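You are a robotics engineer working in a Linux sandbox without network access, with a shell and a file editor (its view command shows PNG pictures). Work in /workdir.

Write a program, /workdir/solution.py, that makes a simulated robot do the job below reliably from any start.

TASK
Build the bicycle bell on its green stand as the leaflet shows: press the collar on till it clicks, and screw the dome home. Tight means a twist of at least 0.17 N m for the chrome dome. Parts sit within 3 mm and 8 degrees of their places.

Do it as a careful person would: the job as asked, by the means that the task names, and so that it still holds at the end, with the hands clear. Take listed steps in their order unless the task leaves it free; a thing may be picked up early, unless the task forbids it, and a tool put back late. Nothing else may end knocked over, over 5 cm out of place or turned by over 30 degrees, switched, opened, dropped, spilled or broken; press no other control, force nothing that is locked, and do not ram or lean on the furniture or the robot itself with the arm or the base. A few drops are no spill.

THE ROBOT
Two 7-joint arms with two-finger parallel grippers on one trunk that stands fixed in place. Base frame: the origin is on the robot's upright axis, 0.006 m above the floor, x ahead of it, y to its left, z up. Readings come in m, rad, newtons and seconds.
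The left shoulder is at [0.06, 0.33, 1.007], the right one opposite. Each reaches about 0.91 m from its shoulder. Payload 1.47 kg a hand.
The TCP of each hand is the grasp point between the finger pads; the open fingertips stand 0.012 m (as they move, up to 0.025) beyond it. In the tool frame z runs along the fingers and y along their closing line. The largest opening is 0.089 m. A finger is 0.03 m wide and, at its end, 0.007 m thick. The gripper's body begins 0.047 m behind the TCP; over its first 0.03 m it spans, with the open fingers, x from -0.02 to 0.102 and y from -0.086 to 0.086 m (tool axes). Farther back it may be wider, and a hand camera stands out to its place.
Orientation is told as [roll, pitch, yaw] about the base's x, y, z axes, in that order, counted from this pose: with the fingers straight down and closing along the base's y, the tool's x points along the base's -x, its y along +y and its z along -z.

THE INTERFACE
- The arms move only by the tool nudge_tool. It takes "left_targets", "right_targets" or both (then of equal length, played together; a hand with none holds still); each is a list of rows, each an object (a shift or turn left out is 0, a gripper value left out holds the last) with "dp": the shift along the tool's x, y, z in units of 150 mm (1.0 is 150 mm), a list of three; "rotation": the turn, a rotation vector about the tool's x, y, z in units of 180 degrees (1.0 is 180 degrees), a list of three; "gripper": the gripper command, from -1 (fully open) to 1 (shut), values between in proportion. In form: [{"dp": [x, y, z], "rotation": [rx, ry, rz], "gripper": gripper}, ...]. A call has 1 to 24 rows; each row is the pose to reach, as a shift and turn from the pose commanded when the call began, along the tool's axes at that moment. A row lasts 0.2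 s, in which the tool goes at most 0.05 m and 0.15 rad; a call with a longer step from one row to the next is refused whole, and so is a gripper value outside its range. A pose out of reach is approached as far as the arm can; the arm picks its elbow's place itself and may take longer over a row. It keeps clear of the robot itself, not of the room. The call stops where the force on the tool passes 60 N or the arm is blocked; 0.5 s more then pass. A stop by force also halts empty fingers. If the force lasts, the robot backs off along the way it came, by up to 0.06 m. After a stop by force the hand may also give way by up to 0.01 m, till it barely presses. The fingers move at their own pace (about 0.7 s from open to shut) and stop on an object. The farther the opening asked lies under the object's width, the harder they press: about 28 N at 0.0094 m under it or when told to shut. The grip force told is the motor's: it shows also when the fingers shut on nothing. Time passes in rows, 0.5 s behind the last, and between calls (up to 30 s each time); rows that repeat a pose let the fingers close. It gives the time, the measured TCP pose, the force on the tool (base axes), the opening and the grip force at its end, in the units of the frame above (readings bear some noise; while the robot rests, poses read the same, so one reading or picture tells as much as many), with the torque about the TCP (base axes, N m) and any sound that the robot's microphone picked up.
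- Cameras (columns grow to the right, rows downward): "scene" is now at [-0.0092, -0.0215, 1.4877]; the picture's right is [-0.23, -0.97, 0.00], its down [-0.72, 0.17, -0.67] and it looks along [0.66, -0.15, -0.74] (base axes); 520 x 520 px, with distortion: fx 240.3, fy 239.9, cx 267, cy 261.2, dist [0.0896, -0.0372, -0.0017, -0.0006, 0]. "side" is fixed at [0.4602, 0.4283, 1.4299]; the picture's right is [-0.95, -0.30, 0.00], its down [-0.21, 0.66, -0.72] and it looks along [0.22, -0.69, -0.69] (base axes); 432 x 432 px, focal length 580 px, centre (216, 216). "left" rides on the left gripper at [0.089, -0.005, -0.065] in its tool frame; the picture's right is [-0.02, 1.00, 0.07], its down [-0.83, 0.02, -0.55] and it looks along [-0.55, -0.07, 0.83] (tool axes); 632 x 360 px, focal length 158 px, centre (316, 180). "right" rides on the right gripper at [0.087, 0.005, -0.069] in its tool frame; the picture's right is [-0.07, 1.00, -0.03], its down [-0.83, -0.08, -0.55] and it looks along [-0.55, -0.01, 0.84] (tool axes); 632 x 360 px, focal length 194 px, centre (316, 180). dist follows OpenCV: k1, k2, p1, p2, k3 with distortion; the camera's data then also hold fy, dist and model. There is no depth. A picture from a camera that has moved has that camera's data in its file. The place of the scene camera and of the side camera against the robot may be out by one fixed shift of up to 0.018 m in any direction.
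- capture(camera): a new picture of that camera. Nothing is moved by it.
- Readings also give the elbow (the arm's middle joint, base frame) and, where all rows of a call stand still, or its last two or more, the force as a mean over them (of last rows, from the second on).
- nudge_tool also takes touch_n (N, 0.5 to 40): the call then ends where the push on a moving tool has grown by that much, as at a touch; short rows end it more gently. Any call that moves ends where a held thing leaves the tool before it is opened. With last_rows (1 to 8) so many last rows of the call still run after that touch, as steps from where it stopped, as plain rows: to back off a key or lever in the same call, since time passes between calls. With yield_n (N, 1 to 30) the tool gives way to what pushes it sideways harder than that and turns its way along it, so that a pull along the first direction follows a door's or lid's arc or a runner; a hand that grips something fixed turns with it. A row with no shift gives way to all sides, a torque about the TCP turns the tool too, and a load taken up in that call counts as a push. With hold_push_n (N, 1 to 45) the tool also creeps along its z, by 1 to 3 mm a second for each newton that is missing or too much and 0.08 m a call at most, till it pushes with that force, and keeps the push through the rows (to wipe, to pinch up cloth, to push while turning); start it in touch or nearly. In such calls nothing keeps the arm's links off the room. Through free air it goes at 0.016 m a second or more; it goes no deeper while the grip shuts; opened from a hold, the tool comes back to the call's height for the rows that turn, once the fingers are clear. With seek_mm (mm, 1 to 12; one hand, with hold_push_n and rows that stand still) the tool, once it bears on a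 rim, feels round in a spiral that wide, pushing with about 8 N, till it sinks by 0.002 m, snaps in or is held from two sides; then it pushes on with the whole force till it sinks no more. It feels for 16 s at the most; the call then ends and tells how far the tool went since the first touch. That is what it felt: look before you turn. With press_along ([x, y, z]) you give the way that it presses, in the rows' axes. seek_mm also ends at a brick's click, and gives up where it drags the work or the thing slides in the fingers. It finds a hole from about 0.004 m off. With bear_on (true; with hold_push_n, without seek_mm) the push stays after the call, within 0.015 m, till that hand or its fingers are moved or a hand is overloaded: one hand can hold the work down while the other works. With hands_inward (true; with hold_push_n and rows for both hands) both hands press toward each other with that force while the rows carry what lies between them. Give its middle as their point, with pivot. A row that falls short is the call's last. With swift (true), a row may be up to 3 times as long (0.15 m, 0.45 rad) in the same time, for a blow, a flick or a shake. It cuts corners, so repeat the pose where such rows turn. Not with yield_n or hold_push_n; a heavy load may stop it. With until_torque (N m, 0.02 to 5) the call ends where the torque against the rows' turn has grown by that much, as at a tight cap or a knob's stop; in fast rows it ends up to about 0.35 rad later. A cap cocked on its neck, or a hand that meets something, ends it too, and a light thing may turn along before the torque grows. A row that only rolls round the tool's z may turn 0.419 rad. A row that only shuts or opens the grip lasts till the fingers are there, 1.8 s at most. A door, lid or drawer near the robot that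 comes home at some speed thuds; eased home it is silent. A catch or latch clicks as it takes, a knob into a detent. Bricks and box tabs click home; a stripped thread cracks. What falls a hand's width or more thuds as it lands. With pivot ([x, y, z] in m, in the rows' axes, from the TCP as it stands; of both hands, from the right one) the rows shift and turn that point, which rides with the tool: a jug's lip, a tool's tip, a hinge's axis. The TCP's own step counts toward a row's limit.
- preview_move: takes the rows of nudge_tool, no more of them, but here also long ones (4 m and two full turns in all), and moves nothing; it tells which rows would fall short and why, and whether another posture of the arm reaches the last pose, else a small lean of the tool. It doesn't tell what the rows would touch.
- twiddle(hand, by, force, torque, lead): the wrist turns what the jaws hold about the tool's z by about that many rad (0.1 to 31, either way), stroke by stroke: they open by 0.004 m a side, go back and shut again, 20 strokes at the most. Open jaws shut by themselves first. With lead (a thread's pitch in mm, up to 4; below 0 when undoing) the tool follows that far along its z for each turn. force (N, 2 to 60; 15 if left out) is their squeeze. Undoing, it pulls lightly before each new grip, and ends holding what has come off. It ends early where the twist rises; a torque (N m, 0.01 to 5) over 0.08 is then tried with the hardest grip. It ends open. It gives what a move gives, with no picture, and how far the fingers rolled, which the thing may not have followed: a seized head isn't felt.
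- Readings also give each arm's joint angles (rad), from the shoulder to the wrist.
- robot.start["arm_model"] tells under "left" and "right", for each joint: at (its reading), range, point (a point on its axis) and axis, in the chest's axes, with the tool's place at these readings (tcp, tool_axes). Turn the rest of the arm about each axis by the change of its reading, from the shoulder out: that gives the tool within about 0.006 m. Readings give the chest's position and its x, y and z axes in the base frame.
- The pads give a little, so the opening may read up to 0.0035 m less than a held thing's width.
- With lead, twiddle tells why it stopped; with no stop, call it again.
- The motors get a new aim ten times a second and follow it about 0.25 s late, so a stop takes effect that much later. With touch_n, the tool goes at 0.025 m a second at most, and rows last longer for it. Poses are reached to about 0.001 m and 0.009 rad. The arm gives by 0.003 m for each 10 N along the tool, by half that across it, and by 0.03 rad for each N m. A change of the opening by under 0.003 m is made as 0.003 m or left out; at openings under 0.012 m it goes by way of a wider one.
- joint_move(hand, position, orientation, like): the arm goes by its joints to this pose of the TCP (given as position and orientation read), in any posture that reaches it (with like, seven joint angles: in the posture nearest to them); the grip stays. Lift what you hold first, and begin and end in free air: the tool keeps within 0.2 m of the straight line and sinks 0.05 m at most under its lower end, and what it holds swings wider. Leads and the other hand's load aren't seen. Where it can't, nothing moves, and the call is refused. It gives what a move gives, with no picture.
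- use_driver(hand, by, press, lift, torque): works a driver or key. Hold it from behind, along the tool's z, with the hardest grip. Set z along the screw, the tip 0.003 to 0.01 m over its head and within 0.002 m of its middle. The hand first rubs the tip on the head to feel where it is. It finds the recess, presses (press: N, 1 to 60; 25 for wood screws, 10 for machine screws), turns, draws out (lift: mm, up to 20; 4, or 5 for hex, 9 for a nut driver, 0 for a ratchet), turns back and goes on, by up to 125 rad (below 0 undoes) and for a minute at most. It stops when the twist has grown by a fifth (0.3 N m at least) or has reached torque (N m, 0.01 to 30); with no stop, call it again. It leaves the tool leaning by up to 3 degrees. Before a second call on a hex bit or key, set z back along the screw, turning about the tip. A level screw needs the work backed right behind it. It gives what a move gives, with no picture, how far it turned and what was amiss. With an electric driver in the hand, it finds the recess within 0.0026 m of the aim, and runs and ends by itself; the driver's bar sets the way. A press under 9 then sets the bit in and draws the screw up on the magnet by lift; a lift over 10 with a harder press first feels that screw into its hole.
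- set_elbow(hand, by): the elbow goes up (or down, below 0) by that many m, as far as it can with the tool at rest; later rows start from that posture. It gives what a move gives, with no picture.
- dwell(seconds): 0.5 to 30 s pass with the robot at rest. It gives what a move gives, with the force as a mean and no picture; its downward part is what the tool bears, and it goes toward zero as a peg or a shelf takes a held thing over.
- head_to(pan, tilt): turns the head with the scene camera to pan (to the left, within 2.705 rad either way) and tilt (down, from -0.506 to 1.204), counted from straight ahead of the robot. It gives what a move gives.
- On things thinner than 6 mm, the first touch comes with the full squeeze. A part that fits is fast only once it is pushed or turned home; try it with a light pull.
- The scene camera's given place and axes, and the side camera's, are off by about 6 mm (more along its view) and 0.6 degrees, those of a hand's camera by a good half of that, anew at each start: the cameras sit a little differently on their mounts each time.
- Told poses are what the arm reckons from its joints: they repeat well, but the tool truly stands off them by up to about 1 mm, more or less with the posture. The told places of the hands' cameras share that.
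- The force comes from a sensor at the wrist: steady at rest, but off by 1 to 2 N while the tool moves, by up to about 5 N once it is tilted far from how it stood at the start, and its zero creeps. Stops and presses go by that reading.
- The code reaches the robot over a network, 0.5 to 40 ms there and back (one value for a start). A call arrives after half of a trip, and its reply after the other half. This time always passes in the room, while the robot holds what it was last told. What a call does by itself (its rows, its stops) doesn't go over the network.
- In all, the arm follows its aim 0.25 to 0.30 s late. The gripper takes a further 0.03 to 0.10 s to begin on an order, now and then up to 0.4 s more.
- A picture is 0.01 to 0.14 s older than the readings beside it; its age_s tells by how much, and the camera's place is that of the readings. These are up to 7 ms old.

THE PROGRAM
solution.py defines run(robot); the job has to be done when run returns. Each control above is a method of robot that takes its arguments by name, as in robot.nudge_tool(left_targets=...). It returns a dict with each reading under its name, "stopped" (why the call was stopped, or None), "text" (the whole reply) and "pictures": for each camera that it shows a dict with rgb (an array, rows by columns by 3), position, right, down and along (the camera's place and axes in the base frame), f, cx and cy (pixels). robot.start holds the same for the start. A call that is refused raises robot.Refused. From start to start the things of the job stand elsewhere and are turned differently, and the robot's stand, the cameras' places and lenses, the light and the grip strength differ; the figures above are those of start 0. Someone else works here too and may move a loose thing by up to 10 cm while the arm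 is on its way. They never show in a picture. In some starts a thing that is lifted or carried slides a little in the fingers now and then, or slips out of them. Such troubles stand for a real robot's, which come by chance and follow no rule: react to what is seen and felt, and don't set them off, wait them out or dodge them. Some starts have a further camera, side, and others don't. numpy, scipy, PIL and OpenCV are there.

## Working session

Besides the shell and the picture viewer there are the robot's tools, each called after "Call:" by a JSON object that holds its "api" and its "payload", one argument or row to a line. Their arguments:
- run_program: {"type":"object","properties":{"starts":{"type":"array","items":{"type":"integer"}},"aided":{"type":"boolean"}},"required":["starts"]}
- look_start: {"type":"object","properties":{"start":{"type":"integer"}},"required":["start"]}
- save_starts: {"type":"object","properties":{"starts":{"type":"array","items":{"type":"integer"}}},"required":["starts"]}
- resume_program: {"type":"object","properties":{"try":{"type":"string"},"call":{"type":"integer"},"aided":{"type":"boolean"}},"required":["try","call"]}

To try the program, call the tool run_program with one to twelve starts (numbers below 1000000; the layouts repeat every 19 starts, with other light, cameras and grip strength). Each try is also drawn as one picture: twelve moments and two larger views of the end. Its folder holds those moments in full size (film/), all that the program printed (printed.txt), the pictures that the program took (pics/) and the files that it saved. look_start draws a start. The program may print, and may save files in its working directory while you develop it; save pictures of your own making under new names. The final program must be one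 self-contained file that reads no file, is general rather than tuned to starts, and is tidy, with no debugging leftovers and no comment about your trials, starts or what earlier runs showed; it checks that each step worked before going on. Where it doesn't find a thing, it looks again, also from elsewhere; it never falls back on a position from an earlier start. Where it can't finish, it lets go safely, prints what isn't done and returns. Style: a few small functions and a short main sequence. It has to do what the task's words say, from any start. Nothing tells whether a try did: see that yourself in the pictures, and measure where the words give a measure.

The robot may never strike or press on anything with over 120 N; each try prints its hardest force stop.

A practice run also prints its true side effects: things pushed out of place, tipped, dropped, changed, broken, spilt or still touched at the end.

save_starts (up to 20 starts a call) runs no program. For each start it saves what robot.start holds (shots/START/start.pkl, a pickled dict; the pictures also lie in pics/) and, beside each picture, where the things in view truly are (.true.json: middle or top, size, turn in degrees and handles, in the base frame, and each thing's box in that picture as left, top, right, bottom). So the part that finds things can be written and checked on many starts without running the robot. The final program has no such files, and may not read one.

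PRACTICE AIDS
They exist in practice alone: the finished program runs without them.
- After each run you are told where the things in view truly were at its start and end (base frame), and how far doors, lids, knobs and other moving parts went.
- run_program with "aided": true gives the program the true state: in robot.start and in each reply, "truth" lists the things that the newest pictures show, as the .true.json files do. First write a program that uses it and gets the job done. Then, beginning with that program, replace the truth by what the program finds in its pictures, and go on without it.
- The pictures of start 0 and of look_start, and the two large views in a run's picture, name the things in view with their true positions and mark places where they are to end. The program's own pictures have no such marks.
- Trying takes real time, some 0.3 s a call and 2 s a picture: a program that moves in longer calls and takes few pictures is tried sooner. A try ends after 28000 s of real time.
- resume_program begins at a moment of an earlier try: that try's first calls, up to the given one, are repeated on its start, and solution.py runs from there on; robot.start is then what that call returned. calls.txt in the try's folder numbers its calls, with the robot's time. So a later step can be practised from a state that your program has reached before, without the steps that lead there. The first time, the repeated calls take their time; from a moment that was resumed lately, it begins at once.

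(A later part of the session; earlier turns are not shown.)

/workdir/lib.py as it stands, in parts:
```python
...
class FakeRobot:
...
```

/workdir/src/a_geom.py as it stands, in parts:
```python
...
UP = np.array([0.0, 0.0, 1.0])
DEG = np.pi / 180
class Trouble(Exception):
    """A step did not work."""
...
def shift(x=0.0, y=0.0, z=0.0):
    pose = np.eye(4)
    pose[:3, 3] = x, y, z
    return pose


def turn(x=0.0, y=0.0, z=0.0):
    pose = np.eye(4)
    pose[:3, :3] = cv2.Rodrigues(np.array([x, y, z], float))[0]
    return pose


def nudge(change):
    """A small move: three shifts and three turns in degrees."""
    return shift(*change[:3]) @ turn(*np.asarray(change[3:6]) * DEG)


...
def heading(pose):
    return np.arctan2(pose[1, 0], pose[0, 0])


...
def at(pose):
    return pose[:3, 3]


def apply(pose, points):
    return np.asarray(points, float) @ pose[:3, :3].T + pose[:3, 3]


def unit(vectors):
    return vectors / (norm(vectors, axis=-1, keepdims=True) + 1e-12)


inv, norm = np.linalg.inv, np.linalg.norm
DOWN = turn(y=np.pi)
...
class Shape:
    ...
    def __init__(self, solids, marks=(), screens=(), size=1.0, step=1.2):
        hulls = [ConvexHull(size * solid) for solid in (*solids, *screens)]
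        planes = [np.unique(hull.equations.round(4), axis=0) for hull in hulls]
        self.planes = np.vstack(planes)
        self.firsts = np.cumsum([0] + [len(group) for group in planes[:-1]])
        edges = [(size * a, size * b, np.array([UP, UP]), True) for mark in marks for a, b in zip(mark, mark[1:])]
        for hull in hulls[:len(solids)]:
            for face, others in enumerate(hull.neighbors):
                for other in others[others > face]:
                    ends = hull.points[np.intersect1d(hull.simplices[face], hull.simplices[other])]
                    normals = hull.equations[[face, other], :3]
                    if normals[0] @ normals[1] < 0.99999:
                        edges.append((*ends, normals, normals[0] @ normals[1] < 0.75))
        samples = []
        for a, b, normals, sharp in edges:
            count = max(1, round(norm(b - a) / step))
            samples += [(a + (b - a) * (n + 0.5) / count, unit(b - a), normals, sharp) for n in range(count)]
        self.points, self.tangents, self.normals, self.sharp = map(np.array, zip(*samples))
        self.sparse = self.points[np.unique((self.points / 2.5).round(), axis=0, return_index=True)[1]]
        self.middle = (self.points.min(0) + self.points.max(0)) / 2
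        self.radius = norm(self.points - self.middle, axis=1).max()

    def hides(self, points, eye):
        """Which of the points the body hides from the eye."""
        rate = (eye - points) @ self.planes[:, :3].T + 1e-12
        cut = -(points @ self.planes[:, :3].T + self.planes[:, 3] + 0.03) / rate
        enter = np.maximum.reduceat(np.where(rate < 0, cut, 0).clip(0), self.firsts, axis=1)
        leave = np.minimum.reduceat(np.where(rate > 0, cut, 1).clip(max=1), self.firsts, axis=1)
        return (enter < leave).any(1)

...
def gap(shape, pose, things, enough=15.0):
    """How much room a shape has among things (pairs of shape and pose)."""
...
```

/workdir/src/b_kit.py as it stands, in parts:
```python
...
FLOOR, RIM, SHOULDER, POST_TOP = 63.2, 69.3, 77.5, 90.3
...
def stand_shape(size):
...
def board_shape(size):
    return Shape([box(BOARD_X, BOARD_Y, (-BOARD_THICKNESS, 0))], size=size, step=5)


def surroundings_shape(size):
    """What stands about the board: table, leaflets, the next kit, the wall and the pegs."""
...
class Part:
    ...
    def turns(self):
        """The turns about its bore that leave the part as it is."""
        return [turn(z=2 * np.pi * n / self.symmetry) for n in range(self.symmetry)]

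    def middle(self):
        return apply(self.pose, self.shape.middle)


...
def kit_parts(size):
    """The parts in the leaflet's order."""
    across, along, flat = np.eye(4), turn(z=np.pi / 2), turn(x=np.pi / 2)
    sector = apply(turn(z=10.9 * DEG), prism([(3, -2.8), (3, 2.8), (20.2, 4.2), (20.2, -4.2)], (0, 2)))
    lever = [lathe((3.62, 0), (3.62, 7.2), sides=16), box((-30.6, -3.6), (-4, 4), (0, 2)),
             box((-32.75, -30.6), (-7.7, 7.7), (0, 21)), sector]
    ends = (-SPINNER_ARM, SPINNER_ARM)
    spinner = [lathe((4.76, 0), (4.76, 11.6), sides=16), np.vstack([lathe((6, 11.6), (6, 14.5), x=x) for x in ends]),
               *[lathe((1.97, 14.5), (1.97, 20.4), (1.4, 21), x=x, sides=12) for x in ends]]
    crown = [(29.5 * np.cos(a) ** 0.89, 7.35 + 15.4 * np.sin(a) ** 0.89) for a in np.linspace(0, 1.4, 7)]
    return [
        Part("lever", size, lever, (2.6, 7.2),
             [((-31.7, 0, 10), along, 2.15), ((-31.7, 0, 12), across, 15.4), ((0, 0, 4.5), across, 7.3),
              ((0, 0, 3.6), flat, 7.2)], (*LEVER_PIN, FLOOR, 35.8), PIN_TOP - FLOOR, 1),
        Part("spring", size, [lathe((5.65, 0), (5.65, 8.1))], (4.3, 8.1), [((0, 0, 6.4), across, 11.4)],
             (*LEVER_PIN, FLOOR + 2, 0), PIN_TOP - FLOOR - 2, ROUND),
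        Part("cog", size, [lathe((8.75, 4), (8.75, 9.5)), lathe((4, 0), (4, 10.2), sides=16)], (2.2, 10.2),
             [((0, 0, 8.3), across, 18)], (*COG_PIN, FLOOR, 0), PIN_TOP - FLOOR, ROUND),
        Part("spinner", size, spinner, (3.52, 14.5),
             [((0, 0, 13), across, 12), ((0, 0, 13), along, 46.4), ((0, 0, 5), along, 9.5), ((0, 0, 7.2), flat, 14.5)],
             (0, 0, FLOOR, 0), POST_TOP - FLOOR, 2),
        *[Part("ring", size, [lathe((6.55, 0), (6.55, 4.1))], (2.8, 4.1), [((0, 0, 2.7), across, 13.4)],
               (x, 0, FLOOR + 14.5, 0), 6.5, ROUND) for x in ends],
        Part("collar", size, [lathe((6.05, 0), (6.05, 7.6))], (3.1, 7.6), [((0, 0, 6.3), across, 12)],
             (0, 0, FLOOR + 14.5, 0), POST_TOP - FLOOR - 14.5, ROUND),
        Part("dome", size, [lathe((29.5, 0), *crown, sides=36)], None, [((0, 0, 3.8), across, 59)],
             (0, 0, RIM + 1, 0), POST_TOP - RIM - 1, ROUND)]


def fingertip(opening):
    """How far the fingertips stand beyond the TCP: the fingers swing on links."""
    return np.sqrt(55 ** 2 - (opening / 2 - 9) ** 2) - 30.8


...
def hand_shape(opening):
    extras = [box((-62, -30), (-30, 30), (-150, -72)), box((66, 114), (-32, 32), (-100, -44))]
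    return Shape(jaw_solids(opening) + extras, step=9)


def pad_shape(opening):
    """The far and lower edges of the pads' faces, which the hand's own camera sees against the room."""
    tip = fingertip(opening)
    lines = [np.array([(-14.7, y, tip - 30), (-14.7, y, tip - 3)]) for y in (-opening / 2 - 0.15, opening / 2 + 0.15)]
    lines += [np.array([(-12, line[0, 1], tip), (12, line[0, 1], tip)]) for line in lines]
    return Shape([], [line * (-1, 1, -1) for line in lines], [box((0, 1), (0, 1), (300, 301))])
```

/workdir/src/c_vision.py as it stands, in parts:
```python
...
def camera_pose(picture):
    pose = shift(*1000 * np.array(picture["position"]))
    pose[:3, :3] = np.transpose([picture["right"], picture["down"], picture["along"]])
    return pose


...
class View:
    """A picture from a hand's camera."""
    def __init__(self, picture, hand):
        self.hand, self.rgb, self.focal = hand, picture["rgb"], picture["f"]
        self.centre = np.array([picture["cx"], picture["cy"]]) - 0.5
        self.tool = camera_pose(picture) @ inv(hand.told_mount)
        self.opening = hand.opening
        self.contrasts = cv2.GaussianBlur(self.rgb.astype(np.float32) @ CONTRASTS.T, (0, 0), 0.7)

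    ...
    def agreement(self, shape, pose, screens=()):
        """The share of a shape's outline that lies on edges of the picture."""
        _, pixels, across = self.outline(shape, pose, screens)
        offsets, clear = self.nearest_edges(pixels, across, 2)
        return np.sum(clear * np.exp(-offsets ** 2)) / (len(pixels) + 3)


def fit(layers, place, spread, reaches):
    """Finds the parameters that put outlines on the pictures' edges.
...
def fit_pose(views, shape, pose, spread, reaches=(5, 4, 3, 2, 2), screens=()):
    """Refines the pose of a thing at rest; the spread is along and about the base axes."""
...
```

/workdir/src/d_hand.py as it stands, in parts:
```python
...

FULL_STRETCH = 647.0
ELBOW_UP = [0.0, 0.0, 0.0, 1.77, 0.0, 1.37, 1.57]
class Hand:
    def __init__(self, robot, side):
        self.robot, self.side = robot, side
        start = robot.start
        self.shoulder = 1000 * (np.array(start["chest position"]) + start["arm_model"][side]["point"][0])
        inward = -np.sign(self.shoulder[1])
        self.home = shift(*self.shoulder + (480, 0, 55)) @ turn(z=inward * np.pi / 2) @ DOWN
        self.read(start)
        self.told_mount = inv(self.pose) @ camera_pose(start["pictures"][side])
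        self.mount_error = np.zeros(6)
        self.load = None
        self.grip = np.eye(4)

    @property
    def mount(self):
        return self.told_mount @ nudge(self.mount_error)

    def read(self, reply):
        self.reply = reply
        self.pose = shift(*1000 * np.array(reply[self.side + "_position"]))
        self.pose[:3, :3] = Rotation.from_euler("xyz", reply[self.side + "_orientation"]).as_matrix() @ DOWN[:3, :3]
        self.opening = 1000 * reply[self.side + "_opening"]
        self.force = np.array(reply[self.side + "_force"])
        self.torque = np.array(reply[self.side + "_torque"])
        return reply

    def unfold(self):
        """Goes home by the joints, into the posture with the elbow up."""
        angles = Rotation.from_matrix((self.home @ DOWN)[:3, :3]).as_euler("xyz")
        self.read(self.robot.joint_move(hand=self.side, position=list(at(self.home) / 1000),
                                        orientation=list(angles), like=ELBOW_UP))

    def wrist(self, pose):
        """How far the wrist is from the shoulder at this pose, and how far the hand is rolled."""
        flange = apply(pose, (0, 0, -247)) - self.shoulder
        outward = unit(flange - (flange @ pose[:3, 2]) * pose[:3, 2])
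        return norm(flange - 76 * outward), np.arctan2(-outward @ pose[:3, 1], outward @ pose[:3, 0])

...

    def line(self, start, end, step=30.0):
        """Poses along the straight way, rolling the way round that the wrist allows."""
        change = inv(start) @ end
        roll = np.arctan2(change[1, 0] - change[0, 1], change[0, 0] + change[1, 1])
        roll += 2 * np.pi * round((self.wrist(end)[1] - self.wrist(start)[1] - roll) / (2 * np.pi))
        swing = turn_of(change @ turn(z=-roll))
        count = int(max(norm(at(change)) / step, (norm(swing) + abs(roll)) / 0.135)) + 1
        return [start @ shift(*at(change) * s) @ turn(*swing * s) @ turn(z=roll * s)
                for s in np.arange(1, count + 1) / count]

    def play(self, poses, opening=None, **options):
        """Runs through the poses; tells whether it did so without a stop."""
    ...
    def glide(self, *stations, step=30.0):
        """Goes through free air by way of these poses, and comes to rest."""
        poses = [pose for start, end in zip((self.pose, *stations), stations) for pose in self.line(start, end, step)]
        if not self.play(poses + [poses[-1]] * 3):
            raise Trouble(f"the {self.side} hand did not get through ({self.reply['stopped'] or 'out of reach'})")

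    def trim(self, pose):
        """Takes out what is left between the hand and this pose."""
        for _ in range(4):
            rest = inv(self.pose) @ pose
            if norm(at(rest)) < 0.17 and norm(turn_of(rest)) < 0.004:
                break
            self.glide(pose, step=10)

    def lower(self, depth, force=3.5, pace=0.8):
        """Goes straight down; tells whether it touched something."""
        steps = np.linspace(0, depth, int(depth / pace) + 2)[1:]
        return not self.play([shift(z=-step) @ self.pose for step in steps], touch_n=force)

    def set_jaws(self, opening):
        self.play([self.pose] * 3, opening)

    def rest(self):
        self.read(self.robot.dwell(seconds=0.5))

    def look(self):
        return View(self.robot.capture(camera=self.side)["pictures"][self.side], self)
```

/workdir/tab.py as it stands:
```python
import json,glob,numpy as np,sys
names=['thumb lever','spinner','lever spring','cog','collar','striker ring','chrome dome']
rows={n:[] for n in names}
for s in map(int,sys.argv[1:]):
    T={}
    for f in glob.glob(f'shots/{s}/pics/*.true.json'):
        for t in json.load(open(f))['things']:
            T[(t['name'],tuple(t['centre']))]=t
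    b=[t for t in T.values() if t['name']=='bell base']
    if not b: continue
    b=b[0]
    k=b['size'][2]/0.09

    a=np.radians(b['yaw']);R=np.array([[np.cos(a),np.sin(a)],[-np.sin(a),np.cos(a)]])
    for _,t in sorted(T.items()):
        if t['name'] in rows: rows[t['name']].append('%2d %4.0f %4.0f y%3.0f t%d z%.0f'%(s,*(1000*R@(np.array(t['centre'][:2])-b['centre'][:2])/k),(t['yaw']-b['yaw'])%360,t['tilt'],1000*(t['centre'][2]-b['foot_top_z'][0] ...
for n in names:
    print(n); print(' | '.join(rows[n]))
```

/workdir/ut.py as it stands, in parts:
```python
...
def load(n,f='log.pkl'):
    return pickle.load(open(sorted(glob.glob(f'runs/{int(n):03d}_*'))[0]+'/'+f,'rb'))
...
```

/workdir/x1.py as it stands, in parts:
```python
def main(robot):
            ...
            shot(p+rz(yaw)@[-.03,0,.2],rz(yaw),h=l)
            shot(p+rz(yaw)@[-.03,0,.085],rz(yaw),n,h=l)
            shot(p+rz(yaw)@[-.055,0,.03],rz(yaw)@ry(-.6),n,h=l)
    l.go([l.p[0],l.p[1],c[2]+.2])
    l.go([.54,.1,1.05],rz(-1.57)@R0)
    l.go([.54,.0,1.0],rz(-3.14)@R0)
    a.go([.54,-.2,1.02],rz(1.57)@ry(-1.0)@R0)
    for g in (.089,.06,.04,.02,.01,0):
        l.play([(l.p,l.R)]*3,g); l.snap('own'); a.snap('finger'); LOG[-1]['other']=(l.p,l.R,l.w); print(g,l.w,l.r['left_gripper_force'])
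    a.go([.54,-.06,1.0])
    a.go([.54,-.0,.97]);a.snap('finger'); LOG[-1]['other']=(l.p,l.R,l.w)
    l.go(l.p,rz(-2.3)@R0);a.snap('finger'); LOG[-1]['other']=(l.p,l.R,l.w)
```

View /workdir/v/a.png

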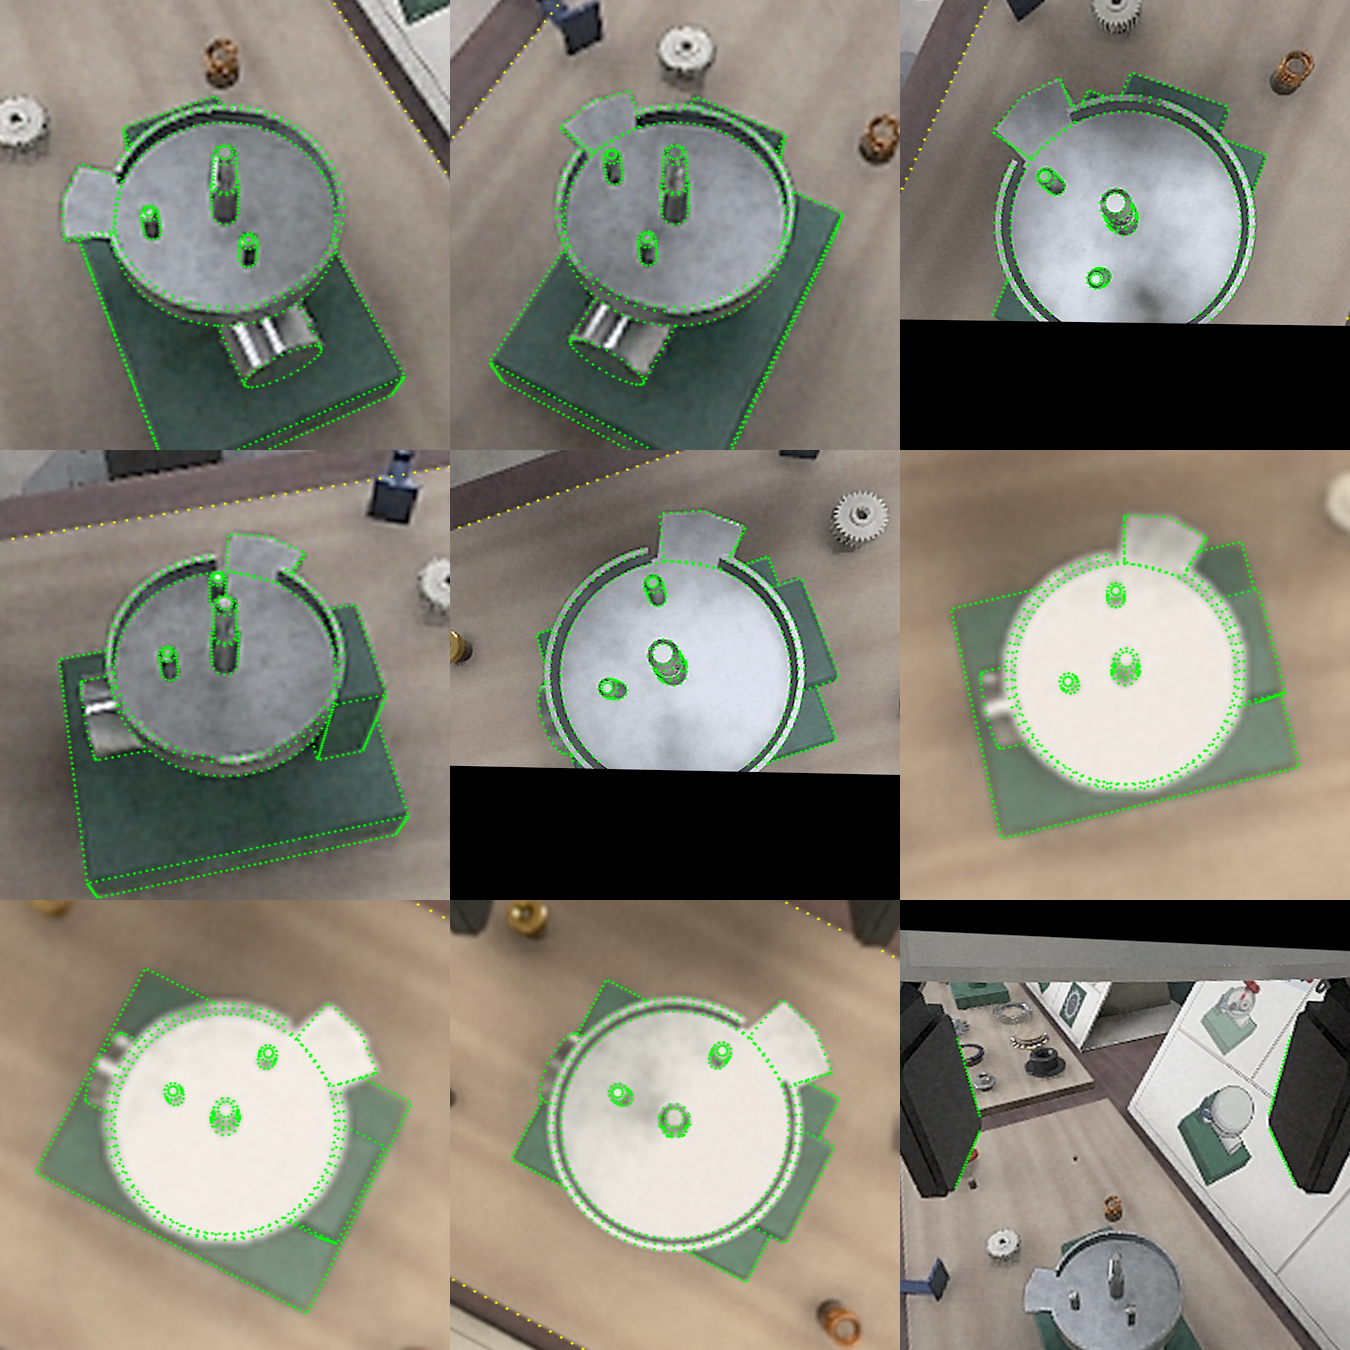

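```bash
cd /workdir && python3 - <<'EOF'
import re
def sub(f,a,b):
    s=open(f).read(); assert a in s,(f,a); open(f,'w').write(s.replace(a,b))
sub('src/a_geom.py',"""        self.sparse = self.points[np.unique((self.points / 2.5).round(), axis=0, return_index=True)[1]]
""","""        skin = np.vstack([hull.points for hull in hulls] + [self.points])
        self.sparse = skin[np.unique((skin / 2.5).round(), axis=0, return_index=True)[1]]
""")
sub('src/b_kit.py',"[((0, 0, 6.4), across, 11.4)]","[((0, 0, 6.4), turn(z=103 * DEG) @ shift(-5), 11.4)]")
sub('src/b_kit.py',"[((0, 0, 8.3), across, 18)]","[((0, 0, 8.5), turn(z=12 * DEG) @ shift(5), 18)]")
sub('src/b_kit.py',"[((0, 0, 2.7), across, 13.4)]","[((0, 0, 2.7), turn(z=np.pi * (x < 0)), 13.4)]")
sub('src/c_vision.py',"""        self.tool = camera_pose(picture) @ inv(hand.told_mount)
""","""        self.told_tool = camera_pose(picture) @ inv(hand.told_mount)
""")
sub('src/c_vision.py',"""    @property
    def camera(self):""","""    @property
    def tool(self):
        return shift(*self.hand.arm_error) @ self.told_tool

    @property
    def camera(self):""")
sub('src/d_hand.py',"""        self.read(start)
""","""        self.arm_error = np.zeros(3)
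        self.read(start)
""")
sub('src/d_hand.py',"""self.pose = shift(*1000 * np.array(reply[self.side + "_position"]))""","""self.pose = shift(*1000 * np.array(reply[self.side + "_position"]) + self.arm_error)""")
sub('src/d_hand.py',"""        poses = [pose for start, end in zip((self.pose, *stations), stations) for pose in self.line(start, end, step)]
        if not self.play(poses + [poses[-1]] * 3):""","""        legs = [self.line(start, end, step) + [end] * 2 for start, end in zip((self.pose, *stations), stations)]
        if not self.play(sum(legs, []) + [stations[-1]]):""")
EOF
cat > src/e_bench.py <<'EOF'


# ---------------------------------------------------------------- the bench

class Bench:
    """What is known of the work place, and the ways of the hands through it."""

    def __init__(self, robot):
        self.robot = robot
        self.hands = [Hand(robot, side) for side in ("left", "right")]
        self.set_kit(None, 1.0)

    def set_kit(self, pose, size):
        self.pose, self.board_pose, self.size = pose, pose, size
        self.stand, self.board, self.surroundings = stand_shape(size), board_shape(size), surroundings_shape(size)
        self.parts = kit_parts(size)

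    def things(self, but=None):
        away = [but] + [hand.load for hand in self.hands]
        return [(self.surroundings, self.board_pose), (self.board, self.board_pose), (self.stand, self.pose),
                *[(part.shape, part.pose) for part in self.parts if part.pose is not None and part not in away]]

    def room(self, hand, pose):
        """The room about a hand and its load, if it stood at this pose."""
        room = gap(hand_shape(round(hand.opening)), pose, self.things())
        return gap(hand.load.shape, pose @ hand.grip, self.things(), room) if hand.load else room

    def passable(self, hand, start, end, room):
        return all(hand.reaches(pose, -4) and self.room(hand, pose) > room for pose in hand.line(start, end, 12))

    def routes(self, hand, goal):
        """The ways that are free: straight, or else up, across and down."""
        if self.passable(hand, hand.pose, goal, 12):
            yield [goal]
        for height in (70, 100, 130, 160, 200, 260):
            start, end = (hand.raised(pose, at(self.pose)[2] + height) for pose in (hand.pose, goal))
            if (self.passable(hand, start, end, 12) and self.passable(hand, end, goal, 1)
                    and self.passable(hand, hand.pose, start, min(1, self.room(hand, hand.pose) - 1))):
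                yield [start, end, goal]

    def move(self, hand, goal):
        if goal is not hand.home:
            self.park(*[other for other in self.hands if other is not hand])
        route = next(self.routes(hand, goal), None)
        if route is None:
            raise Trouble(f"no way is free for the {hand.side} hand")
        hand.glide(*route)

    def park(self, *hands):
        for hand in hands:
            if norm(at(hand.pose) - at(hand.home)) > 10:
                self.move(hand, hand.home)

    def viewpoint(self, hand, target, distance, roll, pitch=0):
        """The best pose with this roll from which the hand's camera sees the target, or None."""
        outward = turn(z=np.arctan2(*(target - hand.shoulder)[1::-1]))
        choices = itertools.product((0, 20, 45, 80, 130), (0, 12, 24, 36), (20, 35, 8))
        for farther, tilt, dip in sorted(choices, key=lambda c: c[0] + c[1] + abs(c[2] - 20)):
            sight = apply(turn(y=-dip * DEG), (0, 0, distance + farther))
            pose = (shift(*target) @ outward @ turn(y=-tilt * DEG) @ turn(z=roll + np.pi) @ turn(y=pitch * DEG)
                    @ DOWN @ shift(*-at(hand.mount) - sight))
            eye = apply(pose, at(hand.mount))
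            if hand.reaches(pose, 6) and self.room(hand, pose) > 12 and not any(
                    shape.hides(apply(inv(place), [target + 8 * UP]), apply(inv(place), eye))[0]
                    for shape, place in self.things()[:3] if shape.distance(apply(inv(place), [target])) > 15):
                return pose
        return None

    def look_from(self, hand, pose):
        self.move(hand, pose)
        return hand.look()

    def inspect(self, target, count=2, hands=None):
        """Close pictures of a place from different sides."""
        hand = min(hands or self.hands, key=lambda hand: norm(target - hand.shoulder))
        hand.set_jaws(OPEN)
        poses = [self.viewpoint(hand, target, 105, roll) for roll in np.linspace(-2.5, 2.5, 11)]
        poses = [pose for pose in poses if pose is not None]
        if not poses:
            raise Trouble("a place cannot be seen")
        sights = np.array([apply(pose, at(hand.mount)) - target for pose in poses])
        costs, views = norm(sights, axis=1), []
        for _ in range(count):
            best = np.argmin(costs + [6 * abs(hand.wrist(pose)[1] - hand.wrist(hand.pose)[1]) for pose in poses])
            views.append(self.look_from(hand, poses[best]))
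            costs += 200 * (0.6 - norm(unit(sights) - unit(sights[best]), axis=1)).clip(0)
        return views

    def calibrate(self):
        """Finds the stand's pose, the kit's size and how the cameras really sit on the hands."""
        views = []
        for hand in self.hands:
            for roll, distance, pitch in ((-2.3, 190, 0), (-1.5, 110, -20), (-0.7, 190, 20), (0, 115, 0),
                                          (0.7, 190, -20), (1.5, 130, 15), (2.3, 115, -10)):
                pose = self.viewpoint(hand, apply(self.pose, (0, 0, RIM + 10)), distance, roll, pitch)
                if pose is not None:
                    views.append(self.look_from(hand, pose))
        for reaches in ((12, 10, 8, 6), (6, 5, 4, 3), (2, 2, 2)):
            self.adjust(views, reaches)

    def adjust(self, views, reaches):
        layers = [(view, self.stand, ()) for view in views]
        layers += [(view, self.board, [(self.stand, self.pose)]) for view in views]
        layers += [(view, pad_shape(view.opening), None) for view in views[::2]]
        errors = np.array([[*hand.mount_error, *hand.arm_error] for hand in self.hands])

        def place(change):
            for hand, error in zip(self.hands, errors + change[5:].reshape(2, 9)):
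                hand.mount_error, hand.arm_error = error[:6], error[6:]
            pose = self.pose @ shift(*change[:3]) @ turn(z=change[3] * DEG) @ np.diag([1 + change[4]] * 3 + [1])
            return [pose] * 2 * len(views) + [view.tool @ DOWN for view in views[::2]]

        change = fit(layers, place, [10, 10, 10, 5, 0.05] + [4, 4, 4, 0.4, 0.4, 0.4, 0.3, 0.3, 0.3] * 2, reaches)
        self.set_kit(self.pose @ shift(*change[:3]) @ turn(z=change[3] * DEG), self.size * (1 + change[4]))
        for hand in self.hands:
            hand.read(hand.reply)
EOF
python3 - <<'EOF'
def sub(f,a,b):
    s=open(f).read(); assert a in s,(f,a); open(f,'w').write(s.replace(a,b))
sub('/workdir/src/d_hand.py',"""    def line(self""","""    def raised(self, pose, height):
        \"\"\"The pose lifted to at least this height, and drawn in as far as the reach asks.\"\"\"
        pose = shift(z=max(0, height - at(pose)[2])) @ pose
        inward = unit((self.shoulder - at(pose)) * (1, 1, 0))
        return shift(*1.2 * inward * max(0, self.wrist(pose)[0] - FULL_STRETCH)) @ pose

    def line(self""")
sub('/workdir/src/d_hand.py',"FULL_STRETCH = 647.0","FULL_STRETCH, OPEN = 647.0, 89.0")
sub('/workdir/src/d_hand.py',"""        self.play([self.pose] * 3, opening)
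""","""        if abs(opening - self.opening) > 0.5:
            self.play([self.pose] * 4, opening)
""")
sub('/workdir/src/d_hand.py',"""    def look(self):
""","""    def look(self):
        self.rest()
""")
EOF
cat > dev_wrap.py <<'EOF'


# ---- development wrapper
import pickle, traceback, sys
np.set_printoptions(precision=2, suppress=True, linewidth=200)
LOG = []
DEV = {"calls": 0, "truth": {}, "bench": None}
class Spy:
    def __init__(s, robot):
        s._r = robot; s.start = robot.start; s.Refused = robot.Refused; s.note(robot.start)
    def note(s, r):
        if r.get("truth"):
            names = {t["name"] for t in r["truth"]}
            for n in names:
                new = [t for t in r["truth"] if t["name"] == n]
                if len(new) >= len(DEV["truth"].get(n, [])): DEV["truth"][n] = new
        DEV["last"] = r
    def __getattr__(s, name):
        def call(**kw):
            DEV["calls"] += 1
            r = getattr(s._r, name)(**kw); s.note(r)
            extra = {k: v for k, v in r.items() if k not in s.start and k not in ("truth", "pictures", "text", "stopped") and "mean" not in k}
            if name != "capture" and (extra or r.get("stopped")): print("   #%d" % DEV["calls"], name, (r.get("stopped") or "")[:150], str(extra)[:400])
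            return r
        return call
def say(*a): print("#%d" % DEV["calls"], *[round(float(x), 2) if isinstance(x, (float, np.floating)) else x for x in a])
_look = Hand.look
def look(self):
    v = _look(self); b = DEV["bench"]; r = DEV["last"]
    pic = dict(r["pictures"][self.side]); pic["rgb"] = cv2.imencode(".png", pic["rgb"])[1]
    v.n = len(LOG)
    LOG.append(dict(call=DEV["calls"], tag="/".join(f.name for f in traceback.extract_stack()[-6:-1]), side=self.side, pic=pic, w=self.opening, truth=r.get("truth"),
                    stand=b.pose, board=b.board_pose, size=b.size, parts=[p.pose for p in b.parts], load=b.parts.index(self.load) if self.load else None, grip=self.grip,
                    told_mount=self.told_mount, errors=[(h.mount_error, h.arm_error) for h in b.hands]))
    return v
Hand.look = look
_init = Bench.__init__
def init(self, robot): DEV["bench"] = self; _init(self, robot)
Bench.__init__ = init
_run = run
def run(robot):
    try: _run(Spy(robot))
    except Exception: traceback.print_exc(file=sys.stdout)
    finally:
        b = DEV["bench"]
        pickle.dump(dict(views=LOG, start={k: v for k, v in robot.start.items()}, scene=DEV.get("scene"), errors=[(h.mount_error, h.arm_error) for h in b.hands], stand=b.pose, board=b.board_pose, size=b.size), open("log.pkl", "wb"))
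EOF
cat >> lib.py <<'EOF'
def views(n,start=None):
    d=sorted(_g.glob(f'/workdir/runs/{int(n):03d}_*'))[0];L=pickle.load(open(d+'/log.pkl','rb'))
    b=Bench(FakeRobot(L['start']));b.set_kit(L['stand'],L['size']);b.board_pose=L['board']
    for h,e in zip(b.hands,L['errors']): h.mount_error,h.arm_error=e
    V=[]
    for i,r in enumerate(L['views']):
        h=b.hands[r['side']=='right'];h.opening=r['w'];h.told_mount=r['told_mount'];p=dict(r['pic']);p['rgb']=cv2.imdecode(p['rgb'],1);v=View(p,h);v.r=r;v.tag=r['tag'];v.n=i;V.append(v)
    b.L=L
    return b,V
def beliefs(b,v):
    r=v.r;it=[(b.stand,r['stand'])]
    it+=[(p.shape,v.tool@r['grip'] if i==r['load'] else T) for i,(p,T) in enumerate(zip(b.parts,r['parts'])) if T is not None]
    return it
EOF
cat > x3.py <<'EOF'

NAMES={'lever':'thumb lever','spring':'lever spring','cog':'cog','spinner':'spinner','ring':'striker ring','collar':'collar','dome':'chrome dome'}
def true_pose(bench,part):
    L=DEV['truth'][NAMES[part.name]]
    t=min(L,key=lambda t:t['centre'][2]-.01*t['centre'][1])
    R=turn(z=(t['yaw']+(35.8 if part.name=='lever' else 0))*DEG)
    return shift(*1000*np.array(t['centre'])-apply(R,part.shape.middle))@R
def grips(part,holds,tilts,offsets):
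    for (frame,width),tilt,offset,flip in itertools.product(holds,tilts,offsets,(np.pi,0)):
        yield inv(frame@turn(y=tilt*DEG)@turn(z=flip)@DOWN@shift(offset,0,2-fingertip(width))),width
def plan(bench,part):
    best=None
    for hand in bench.hands:
        for n,(grip,width) in enumerate(grips(part,part.holds[:1],[0],[0])):
            if not hand.reaches(shift(z=part.entry+8)@bench.pose@part.seat@inv(grip),2): continue
            for t in part.turns():
                pose=part.pose@t@inv(grip)
                if hand.reaches(pose,4):
                    room=gap(hand_shape(round(width+12)),pose,bench.things(part),5)
                    room2=gap(hand_shape(round(width+12)),shift(z=10)@pose,bench.things(part),12)
                    c=-room-.3*room2+n+.2*abs(hand.wrist(pose)[1])
                    if room>.5 and(best is None or c<best[0]): best=(c,hand,grip,width,pose,room)
    return best
def pick(bench,part):
    part.pose=true_pose(bench,part)
    V=bench.inspect(part.middle())
    p0=part.pose
    part.pose=fit_pose(V,part.shape,part.pose,[3,3,.7,.01,.01,5] if part.name!='dome' else [3,3,3,20,20,.01],(8,6,5,4,3,2,2),bench.things(part)[1:])
    say(part.name,'fit',at(part.pose)-at(p0),at(inv(bench.pose)@part.pose),[round(v.agreement(part.shape,part.pose),2) for v in V])
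    c,hand,grip,width,pose,room=plan(bench,part)
    say('plan',hand.side,room,np.array(hand.wrist(pose)))
    bench.move(hand,shift(z=35)@pose);hand.set_jaws(width+12);hand.look()
    hand.glide(shift(z=4)@pose,step=8);hand.trim(pose);hand.look()
    say('at',at(inv(pose)@hand.pose),hand.force)
    hand.set_jaws(0);hand.load=part;hand.grip=inv(hand.pose)@pose@grip;hand.grip[1,3]=grip[1,3]
    hand.look();say('closed',hand.opening,width,hand.force,hand.reply[hand.side+'_gripper_force'])
    hand.glide(shift(z=35)@hand.pose,step=5);hand.look();say('lifted',hand.opening,hand.force)
    return hand,grip,width
def put(bench,hand,part,grip,width):
    goal=bench.pose@part.seat@inv(grip)
    bench.move(hand,shift(z=part.entry+25)@goal);hand.look()
    hand.glide(shift(z=part.entry+4)@goal,step=8);v=hand.look()
    new=fit_pose([v],bench.stand,bench.pose,[1,1,.1,.01,.01,1],(4,3,2,2),[(part.shape,v.tool@hand.grip)]+bench.things()[3:])
    say('stand',at(new)-at(bench.pose),(heading(new)-heading(bench.pose))/DEG,v.agreement(bench.stand,new));bench.pose=new
    pv=shift(*apply(hand.grip,at(part.holds[0][0])*(part.name=='lever',0,1)))
    def place(c): return [v.tool@pv@nudge(c)@inv(pv)@hand.grip]
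    c=fit([(v,part.shape,())],place,[.5,.3,.5,.5,2,.5],(4,3,2,2))
    say('in hand',c,v.agreement(part.shape,place(c)[0]))
    g=inv(v.tool)@place(c)[0]
    goal=shift(*at(bench.pose@part.seat)-at(goal@g))@goal
    hand.trim(shift(z=part.entry+2)@goal);hand.look()
    touched=hand.lower(part.entry+4)
    say('lowered',touched,at(hand.pose)-at(goal),hand.force);hand.look();say('rest',at(hand.pose)-at(goal),hand.force)
    hand.set_jaws(width+5);hand.load=None;part.pose=bench.pose@part.seat;hand.look()
    hand.glide(shift(z=40)@hand.pose,step=8);hand.look()
    say([(t['centre'],t['tilt'],t['yaw'],t['foot_top_z']) for t in DEV['truth'][NAMES[part.name]]],at(part.pose))
def run(robot):
    bench=Bench(robot)
    for h in bench.hands: h.unfold()
    b=DEV['truth']['bell base'][0];c=np.array(b['centre'])*1000;c[2]=b['foot_top_z'][0]*1000
    bench.set_kit(shift(*c)@turn(z=b['yaw']*DEG),1.0)
    bench.calibrate()
    say(at(bench.pose),heading(bench.pose)/DEG,bench.size,[(h.mount_error,h.arm_error) for h in bench.hands])
    for p in bench.parts: p.pose=true_pose(bench,p)
    bench.parts[5].pose=None
    for p in bench.parts[:7]:
        hand,grip,width=pick(bench,p);put(bench,hand,p,grip,width)
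EOF
cat > mk.sh <<'EOF'
#!/bin/bash
# mk.sh [extra.py] : dev build
cd /workdir; cat src/[a-y]_*.py $1 dev_wrap.py > solution.py; python3 -c "import ast;ast.parse(open('solution.py').read())"
EOF
chmod +x mk.sh; ./mk.sh x3.py; python3 tab.py 0 1 2 3 4 5 6 7 8 9 10 11 12 13 14 15 16 17 18; python3 - <<'EOF'
import json,glob,numpy as np
for s in range(19):
    T={}
    for f in glob.glob(f'/workdir/shots/{s}/pics/*.true.json'):
        for t in json.load(open(f))['things']: T[t['name']]=t
    def d(n): 
        if n not in T: return '   -   '
        c=np.array(T[n]['centre'][:2]);return '%3.0f/%3.0f'%tuple(1000*np.linalg.norm(c-[.06,y]) for y in(.33,-.33))
    print(s,*[n[-6:]+' '+d(n) for n in ['bell base','thumb lever','lever spring','cog','spinner','collar','chrome dome']])
EOF
```

```text
thumb lever
 0  -89  -99 y206 t0 z10 |  1  -69 -101 y 64 t90 z1 |  2 -268  -66 y283 t0 z-2 |  3 -200   69 y285 t0 z10 |  4 -204   36 y210 t0 z10 |  5 -240    4 y 87 t22 z5 |  6   35  -96 y 53 t90 z2 |  7 -171   56 y315 t0 z11 |  8  -47  -78 y302 t0 z11 |  9  134   32 y 49 t0 z10 | 10  141  -85 y 16 t0 z10 | 11 -153  -70 y143 t0 z11 | 12 -194 -132 y336 t0 z-2 | 13 -209  -66 y216 t0 z10 | 14 -210   40 y340 t0 z10 | 16  -26  -99 y 37 t90 z1 | 17   59  -98 y261 t0 z11 | 18 -206  -48 y347 t0 z10
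spinner
 0 -174  -60 y291 t0 z10 |  1   35 -119 y350 t0 z-2 |  2 -188   48 y307 t0 z10 |  3  -44 -110 y179 t90 z-6 |  4   -0  -73 y252 t0 z10 |  5 -200   47 y139 t0 z11 |  6  -33   87 y335 t0 z11 |  7 -131  -22 y328 t0 z11 |  8 -125   23 y142 t0 z10 |  9 -182  -88 y317 t0 z10 | 10   52  -91 y 53 t0 z10 | 11 -248  -68 y317 t90 z-6 | 12  141 -129 y167 t0 z-2 | 13  -96  -94 y278 t0 z10 | 14 -148   18 y140 t0 z10 | 16 -218   25 y200 t0 z11 | 17 -247    2 y255 t123 z-5 | 18 -218 -131 y336 t0 z-2
lever spring
 0  -86   37 y  0 t0 z10 |  1  -81   52 y186 t0 z4 |  2  -87   38 y239 t0 z10 |  3  -85   38 y  0 t0 z10 |  4  -86   37 y176 t0 z10 |  5  -87   37 y280 t0 z10 |  6  -86   38 y268 t0 z11 |  7  -71   29 y 76 t0 z4 |  8  -86   38 y  0 t0 z10 |  9 -104   30 y270 t0 z4 | 10  -86   38 y 11 t0 z10 | 11  -85   37 y  0 t0 z10 | 12  -84   17 y266 t0 z4 | 13  -86   38 y  0 t0 z10 | 14  -85   35 y 98 t0 z9 | 16  -86   37 y  0 t0 z11 | 17  -85   36 y211 t0 z10 | 18  -86   37 y152 t0 z10
cog
 0  -86  -39 y239 t0 z10 |  1  -85  -38 y135 t0 z10 |  2  -88  -39 y342 t0 z10 |  3  -86  -38 y281 t0 z10 |  4  -86  -39 y243 t0 z10 |  5  -87  -39 y249 t0 z10 |  6  -86  -38 y324 t0 z11 |  7  -86  -39 y 99 t0 z11 |  8  -86  -38 y337 t0 z10 |  9  -86  -40 y164 t0 z10 | 10  -86  -39 y137 t0 z10 | 11  -85  -39 y141 t0 z10 | 12  -87  -39 y 63 t0 z11 | 13  -86  -38 y306 t0 z10 | 14  -86  -40 y277 t0 z9 | 16  -86  -39 y180 t0 z11 | 17  -85  -39 y350 t0 z10 | 18  -86  -39 y187 t0 z10
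collar
 0   87   31 y  0 t0 z9 |  3   86   32 y  0 t0 z10 |  4   86   32 y  0 t0 z9 |  5   87   31 y  0 t0 z10 |  6   97   17 y167 t0 z4 |  7   80    3 y 65 t0 z4 |  8   87   32 y  0 t0 z10 |  9  100   40 y272 t0 z4 | 10   85   31 y  0 t0 z9 | 11   86   31 y  0 t0 z10 | 12   84   16 y235 t0 z4 | 13   86   32 y  0 t0 z9 | 14   85   31 y  0 t0 z9 | 16   87   31 y  0 t0 z10
striker ring
 0  137  -45 y178 t0 z10 |  0   87  -45 y 18 t0 z10 |  2  137  -45 y194 t0 z10 |  3   86  -44 y345 t0 z10 |  3  136  -44 y 18 t0 z10 |  4   86  -44 y189 t0 z10 |  4  136  -44 y  9 t0 z10 |  5  137  -46 y185 t0 z10 |  5   85  -45 y 12 t0 z10 |  6   85  -43 y191 t0 z11 |  6  135  -44 y197 t0 z11 |  7  136  -45 y191 t0 z11 |  7   85  -45 y346 t0 z11 |  8   86  -44 y353 t0 z10 |  8  136  -45 y195 t0 z10 |  9   86  -45 y344 t0 z10 | 10  136  -44 y350 t0 z10 | 10   85  -44 y353 t0 z10 | 11  136  -45 y196 t0 z10 | 11   85  -44 y200 t0 z10 | 12   86  -45 y184 t0 z11 | 12  136  -44 y  2 t0 z11 | 13  136  -45 y  8 t0 z10 | 13   86  -44 y346 t0 z10 | 14  136  -43 y164 t0 z9 | 14   86  -44 y176 t0 z9 | 16  137  -45 y189 t0 z10 | 16   87  -45 y  9 t0 z10 | 17   86  -43 y353 t0 z10 | 17  136  -43 y  3 t0 z10 | 18  136  -44 y  3 t0 z10 | 18   86  -44 y173 t0 z10
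chrome dome
 0  202 -103 y302 t19 z8 |  1  265   -9 y182 t0 z-1 |  2  172   80 y 58 t0 z11 |  3  208  -94 y318 t19 z8 |  4  201  -68 y249 t0 z11 |  5  220    9 y 59 t0 z11 |  6  184   74 y137 t0 z12 |  7  277   62 y 79 t0 z-1 |  8  255   -3 y347 t0 z-1 |  9  234  -10 y 13 t19 z7 | 10  214   19 y 73 t0 z11 | 11  260   52 y 79 t0 z-1 | 12  246  -72 y305 t14 z5 | 13  130   51 y182 t0 z11 | 14  228  -46 y109 t23 z9 | 16  220  -49 y 91 t0 z12 | 17  245   13 y307 t14 z5 | 18  277   28 y 98 t0 z-1
0 l base 772/661  lever 635/616 spring 766/736 cog 693/667 pinner 637/703 collar 850/662 e dome 823/500
1 l base 729/707  lever 611/661 spring 746/790 cog 661/720 pinner 644/589 collar    -    e dome 868/617
2 l base 784/591  lever 619/669 spring 772/654 cog 711/593 pinner 741/708 collar    -    e dome 937/628
3 l base 647/764  lever 640/923 spring 643/836 cog 574/771 pinner 530/687 collar 721/763 e dome 709/611
4 l base 694/776  lever 640/907 spring 685/848 cog 612/775 pinner 630/704 collar 776/783 e dome 782/660
5 l base 774/614  lever 693/756 spring 769/689 cog 699/625 pinner 744/763 collar 846/610 e dome 909/561
6 l base 687/715  lever 645/618 spring 668/774 cog 609/709 pinner 734/802 collar 761/711 e dome 857/757
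7 l base 850/654  lever 830/768 spring 842/703 cog 779/652 pinner 775/686 collar 892/636 e dome 1049/676
8 l base 621/739  lever 528/687 spring 611/812 cog 541/743 pinner 580/818 collar 701/741 e dome 799/679
9 l base 598/771  lever 696/750 spring 585/847 cog 527/780 pinner 452/801 collar 683/769 e dome 729/687
10 l base 765/596  lever 774/452 spring 765/678 cog 689/612 pinner 710/483 collar 839/588 e dome 909/545
11 l base 802/659  lever 670/677 spring 798/731 cog 726/664 pinner 644/742 collar 874/660 e dome 1001/659
12 l base 726/646  lever 514/612 spring 688/686 cog 645/638 pinner 745/502 collar 792/645 e dome 858/558
13 l base 789/592  lever 640/649 spring 782/663 cog 714/598 pinner 661/558 collar 863/595 e dome 904/604
14 l base 736/601  lever 674/751 spring 721/674 cog 651/605 pinner 675/693 collar 818/604 e dome 867/505
15 l base    -     lever 707/591 spring 796/735 cog 725/665 pinner 895/634 collar 884/674 e dome 967/664
16 l base 780/681  lever 684/598 spring 768/747 cog 701/678 pinner 705/800 collar 856/688 e dome 889/595
17 l base 714/634  lever 679/527 spring 699/698 cog 638/636 pinner 608/754 collar    -    e dome 879/599
18 l base 763/644  lever 636/708 spring 755/711 cog 690/648 pinner 558/657 collar    -    e dome 949/618
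```

Call:
{"api": "run_program", "payload": {
  "starts": [13],
  "aided": true
}}

```text
start 13: the program ran to its end; ended at 534 s after 372 calls; force stops 0; side effects: none; picture: runs/009_start13/film.png
truly, at the start (base frame, m): thumb lever middle [0.614, 0.009, 0.769], turned 115.0 degrees; lever spring middle [0.692, -0.13, 0.769], turned -101.0 degrees; cog middle [0.618, -0.115, 0.769], turned -155.0 degrees; spinner middle [0.566, -0.095, 0.769], turned 177.0 degrees; striker ring middle [0.58, -0.281, 0.769], turned -115.0 degrees; striker ring middle [0.57, -0.33, 0.769], turned -93.0 degrees; collar middle [0.654, -0.296, 0.768], turned -101.0 degrees; chrome dome middle [0.664, -0.342, 0.77], turned 81.0 degrees; black lock nut middle [0.615, 0.123, 0.766], turned -97.0 degrees; lock washer middle [0.613, 0.177, 0.767], turned -97.0 degrees; bell base middle [0.639, -0.206, 0.803], turned -101.0 degrees; hub cone middle [0.673, 0.116, 0.768], turned -97.0 degrees
truly, at the end (base frame, m): thumb lever middle [0.621, -0.193, 0.831], turned -102.0 degrees; lever spring middle [0.623, -0.202, 0.827], turned -147.0 degrees; cog middle [0.638, -0.22, 0.826], turned -26.0 degrees; spinner middle [0.641, -0.206, 0.831], turned 80.0 degrees; striker ring middle [0.644, -0.19, 0.837], turned -42.0 degrees; striker ring middle [0.638, -0.222, 0.837], turned 152.0 degrees; collar middle [0.641, -0.207, 0.84], turned -130.0 degrees; chrome dome middle [0.664, -0.342, 0.77], turned 81.0 degrees; bell base middle [0.639, -0.206, 0.803], turned -101.0 degrees; bicycle bell board middle [0.636, -0.206, 0.759], turned -101.0 degrees; leaflet middle [0.864, -0.218, 0.875], turned -98.0 degrees; hub sprocket middle [0.667, 0.277, 0.767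], turned -97.0 degrees; lock washer middle [0.613, 0.177, 0.767], turned -97.0 degrees; planet gear middle [0.66, 0.463, 0.766], turned -97.0 degrees; snap ring middle [0.672, 0.188, 0.767], turned -97.0 degrees; axle stand middle [0.745, 0.376, 0.818], turned -97.0 degrees
llow a turn about the tool's z of": [2.094, -5.411]}
#334 collar fit [-0.78  0.53  0.09] [84.79 29.98  5.27] [np.float64(0.65), np.float64(0.71)]
#334 plan right 4.12 [519.25   1.3 ]
   #335 nudge_tool  {"right joints allow a turn about the tool's z of": [2.269, -4.887]}
   #336 nudge_tool  {"right joints allow a turn about the tool's z of": [2.269, -4.887]}
   #339 nudge_tool  {"right joints allow a turn about the tool's z of": [2.269, -4.887]}
   #340 nudge_tool  {"right joints allow a turn about the tool's z of": [2.269, -4.887]}
   #341 nudge_tool  {"right joints allow a turn about the tool's z of": [2.269, -4.887]}
   #342 nudge_tool  {"right joints allow a turn about the tool's z of": [2.269, -4.887]}
   #343 nudge_tool  {"right joints allow a turn about the tool's z of": [2.269, -4.887]}
#345 at [0.49 0.   0.16] [ 0.6  0.4 -0.4]
   #346 nudge_tool  {"right joints allow a turn about the tool's z of": [2.269, -4.887]}
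#348 closed 11.5 11.77 [0.8 0.4 0.2] 27.9
   #349 nudge_tool  {"right joints allow a turn about the tool's z of": [2.269, -4.887]}
#351 lifted 11.5 [0.4 0.1 0.2]
   #352 nudge_tool  {"right joints allow a turn about the tool's z of": [1.047, -5.585]}
   #355 nudge_tool  {"right joints allow a turn about the tool's z of": [1.222, -5.585]}
#357 stand [-0.16  0.11 -0.02] 0.28 0.53
#357 in hand [-0.55 -0.05 -0.5  -0.01  0.65  0.  ] 0.64
   #358 nudge_tool  {"right joints allow a turn about the tool's z of": [1.222, -5.585]}
   #359 nudge_tool  {"right joints allow a turn about the tool's z of": [1.222, -5.585]}
   #360 nudge_tool  {"right joints allow a turn about the tool's z of": [1.222, -5.585]}
   #361 nudge_tool  {"right joints allow a turn about the tool's z of": [1.222, -5.585]}
   #364 nudge_tool stopped in row 7 (right hand): the force on the tool changed by as much as was asked; the commanded pose now lies on the row's line, as far along as t {"right joints allow a turn about the tool's z of": [1.222, -5.585], 'stopped in row 7 (right hand)': "the force on the tool changed by as much as was asked; the commanded pose now lies on the row's line, as far along as the tool got"}
#364 lowered True [ 0.13  0.47 11.16] [ 0.7 -0.1  0.1]
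#366 rest [ 0.33  0.67 11.36] [ 0.4  0.2 -0.1]
   #367 nudge_tool  {"right joints allow a turn about the tool's z of": [1.222, -5.585]}
   #370 nudge_tool  {"right joints allow a turn about the tool's z of": [1.047, -5.585]}
#372 [([0.641, -0.207, 0.84], 0, -130.0, [0.836, 0.844])] [ 640.43 -206.33  835.3 ]
```

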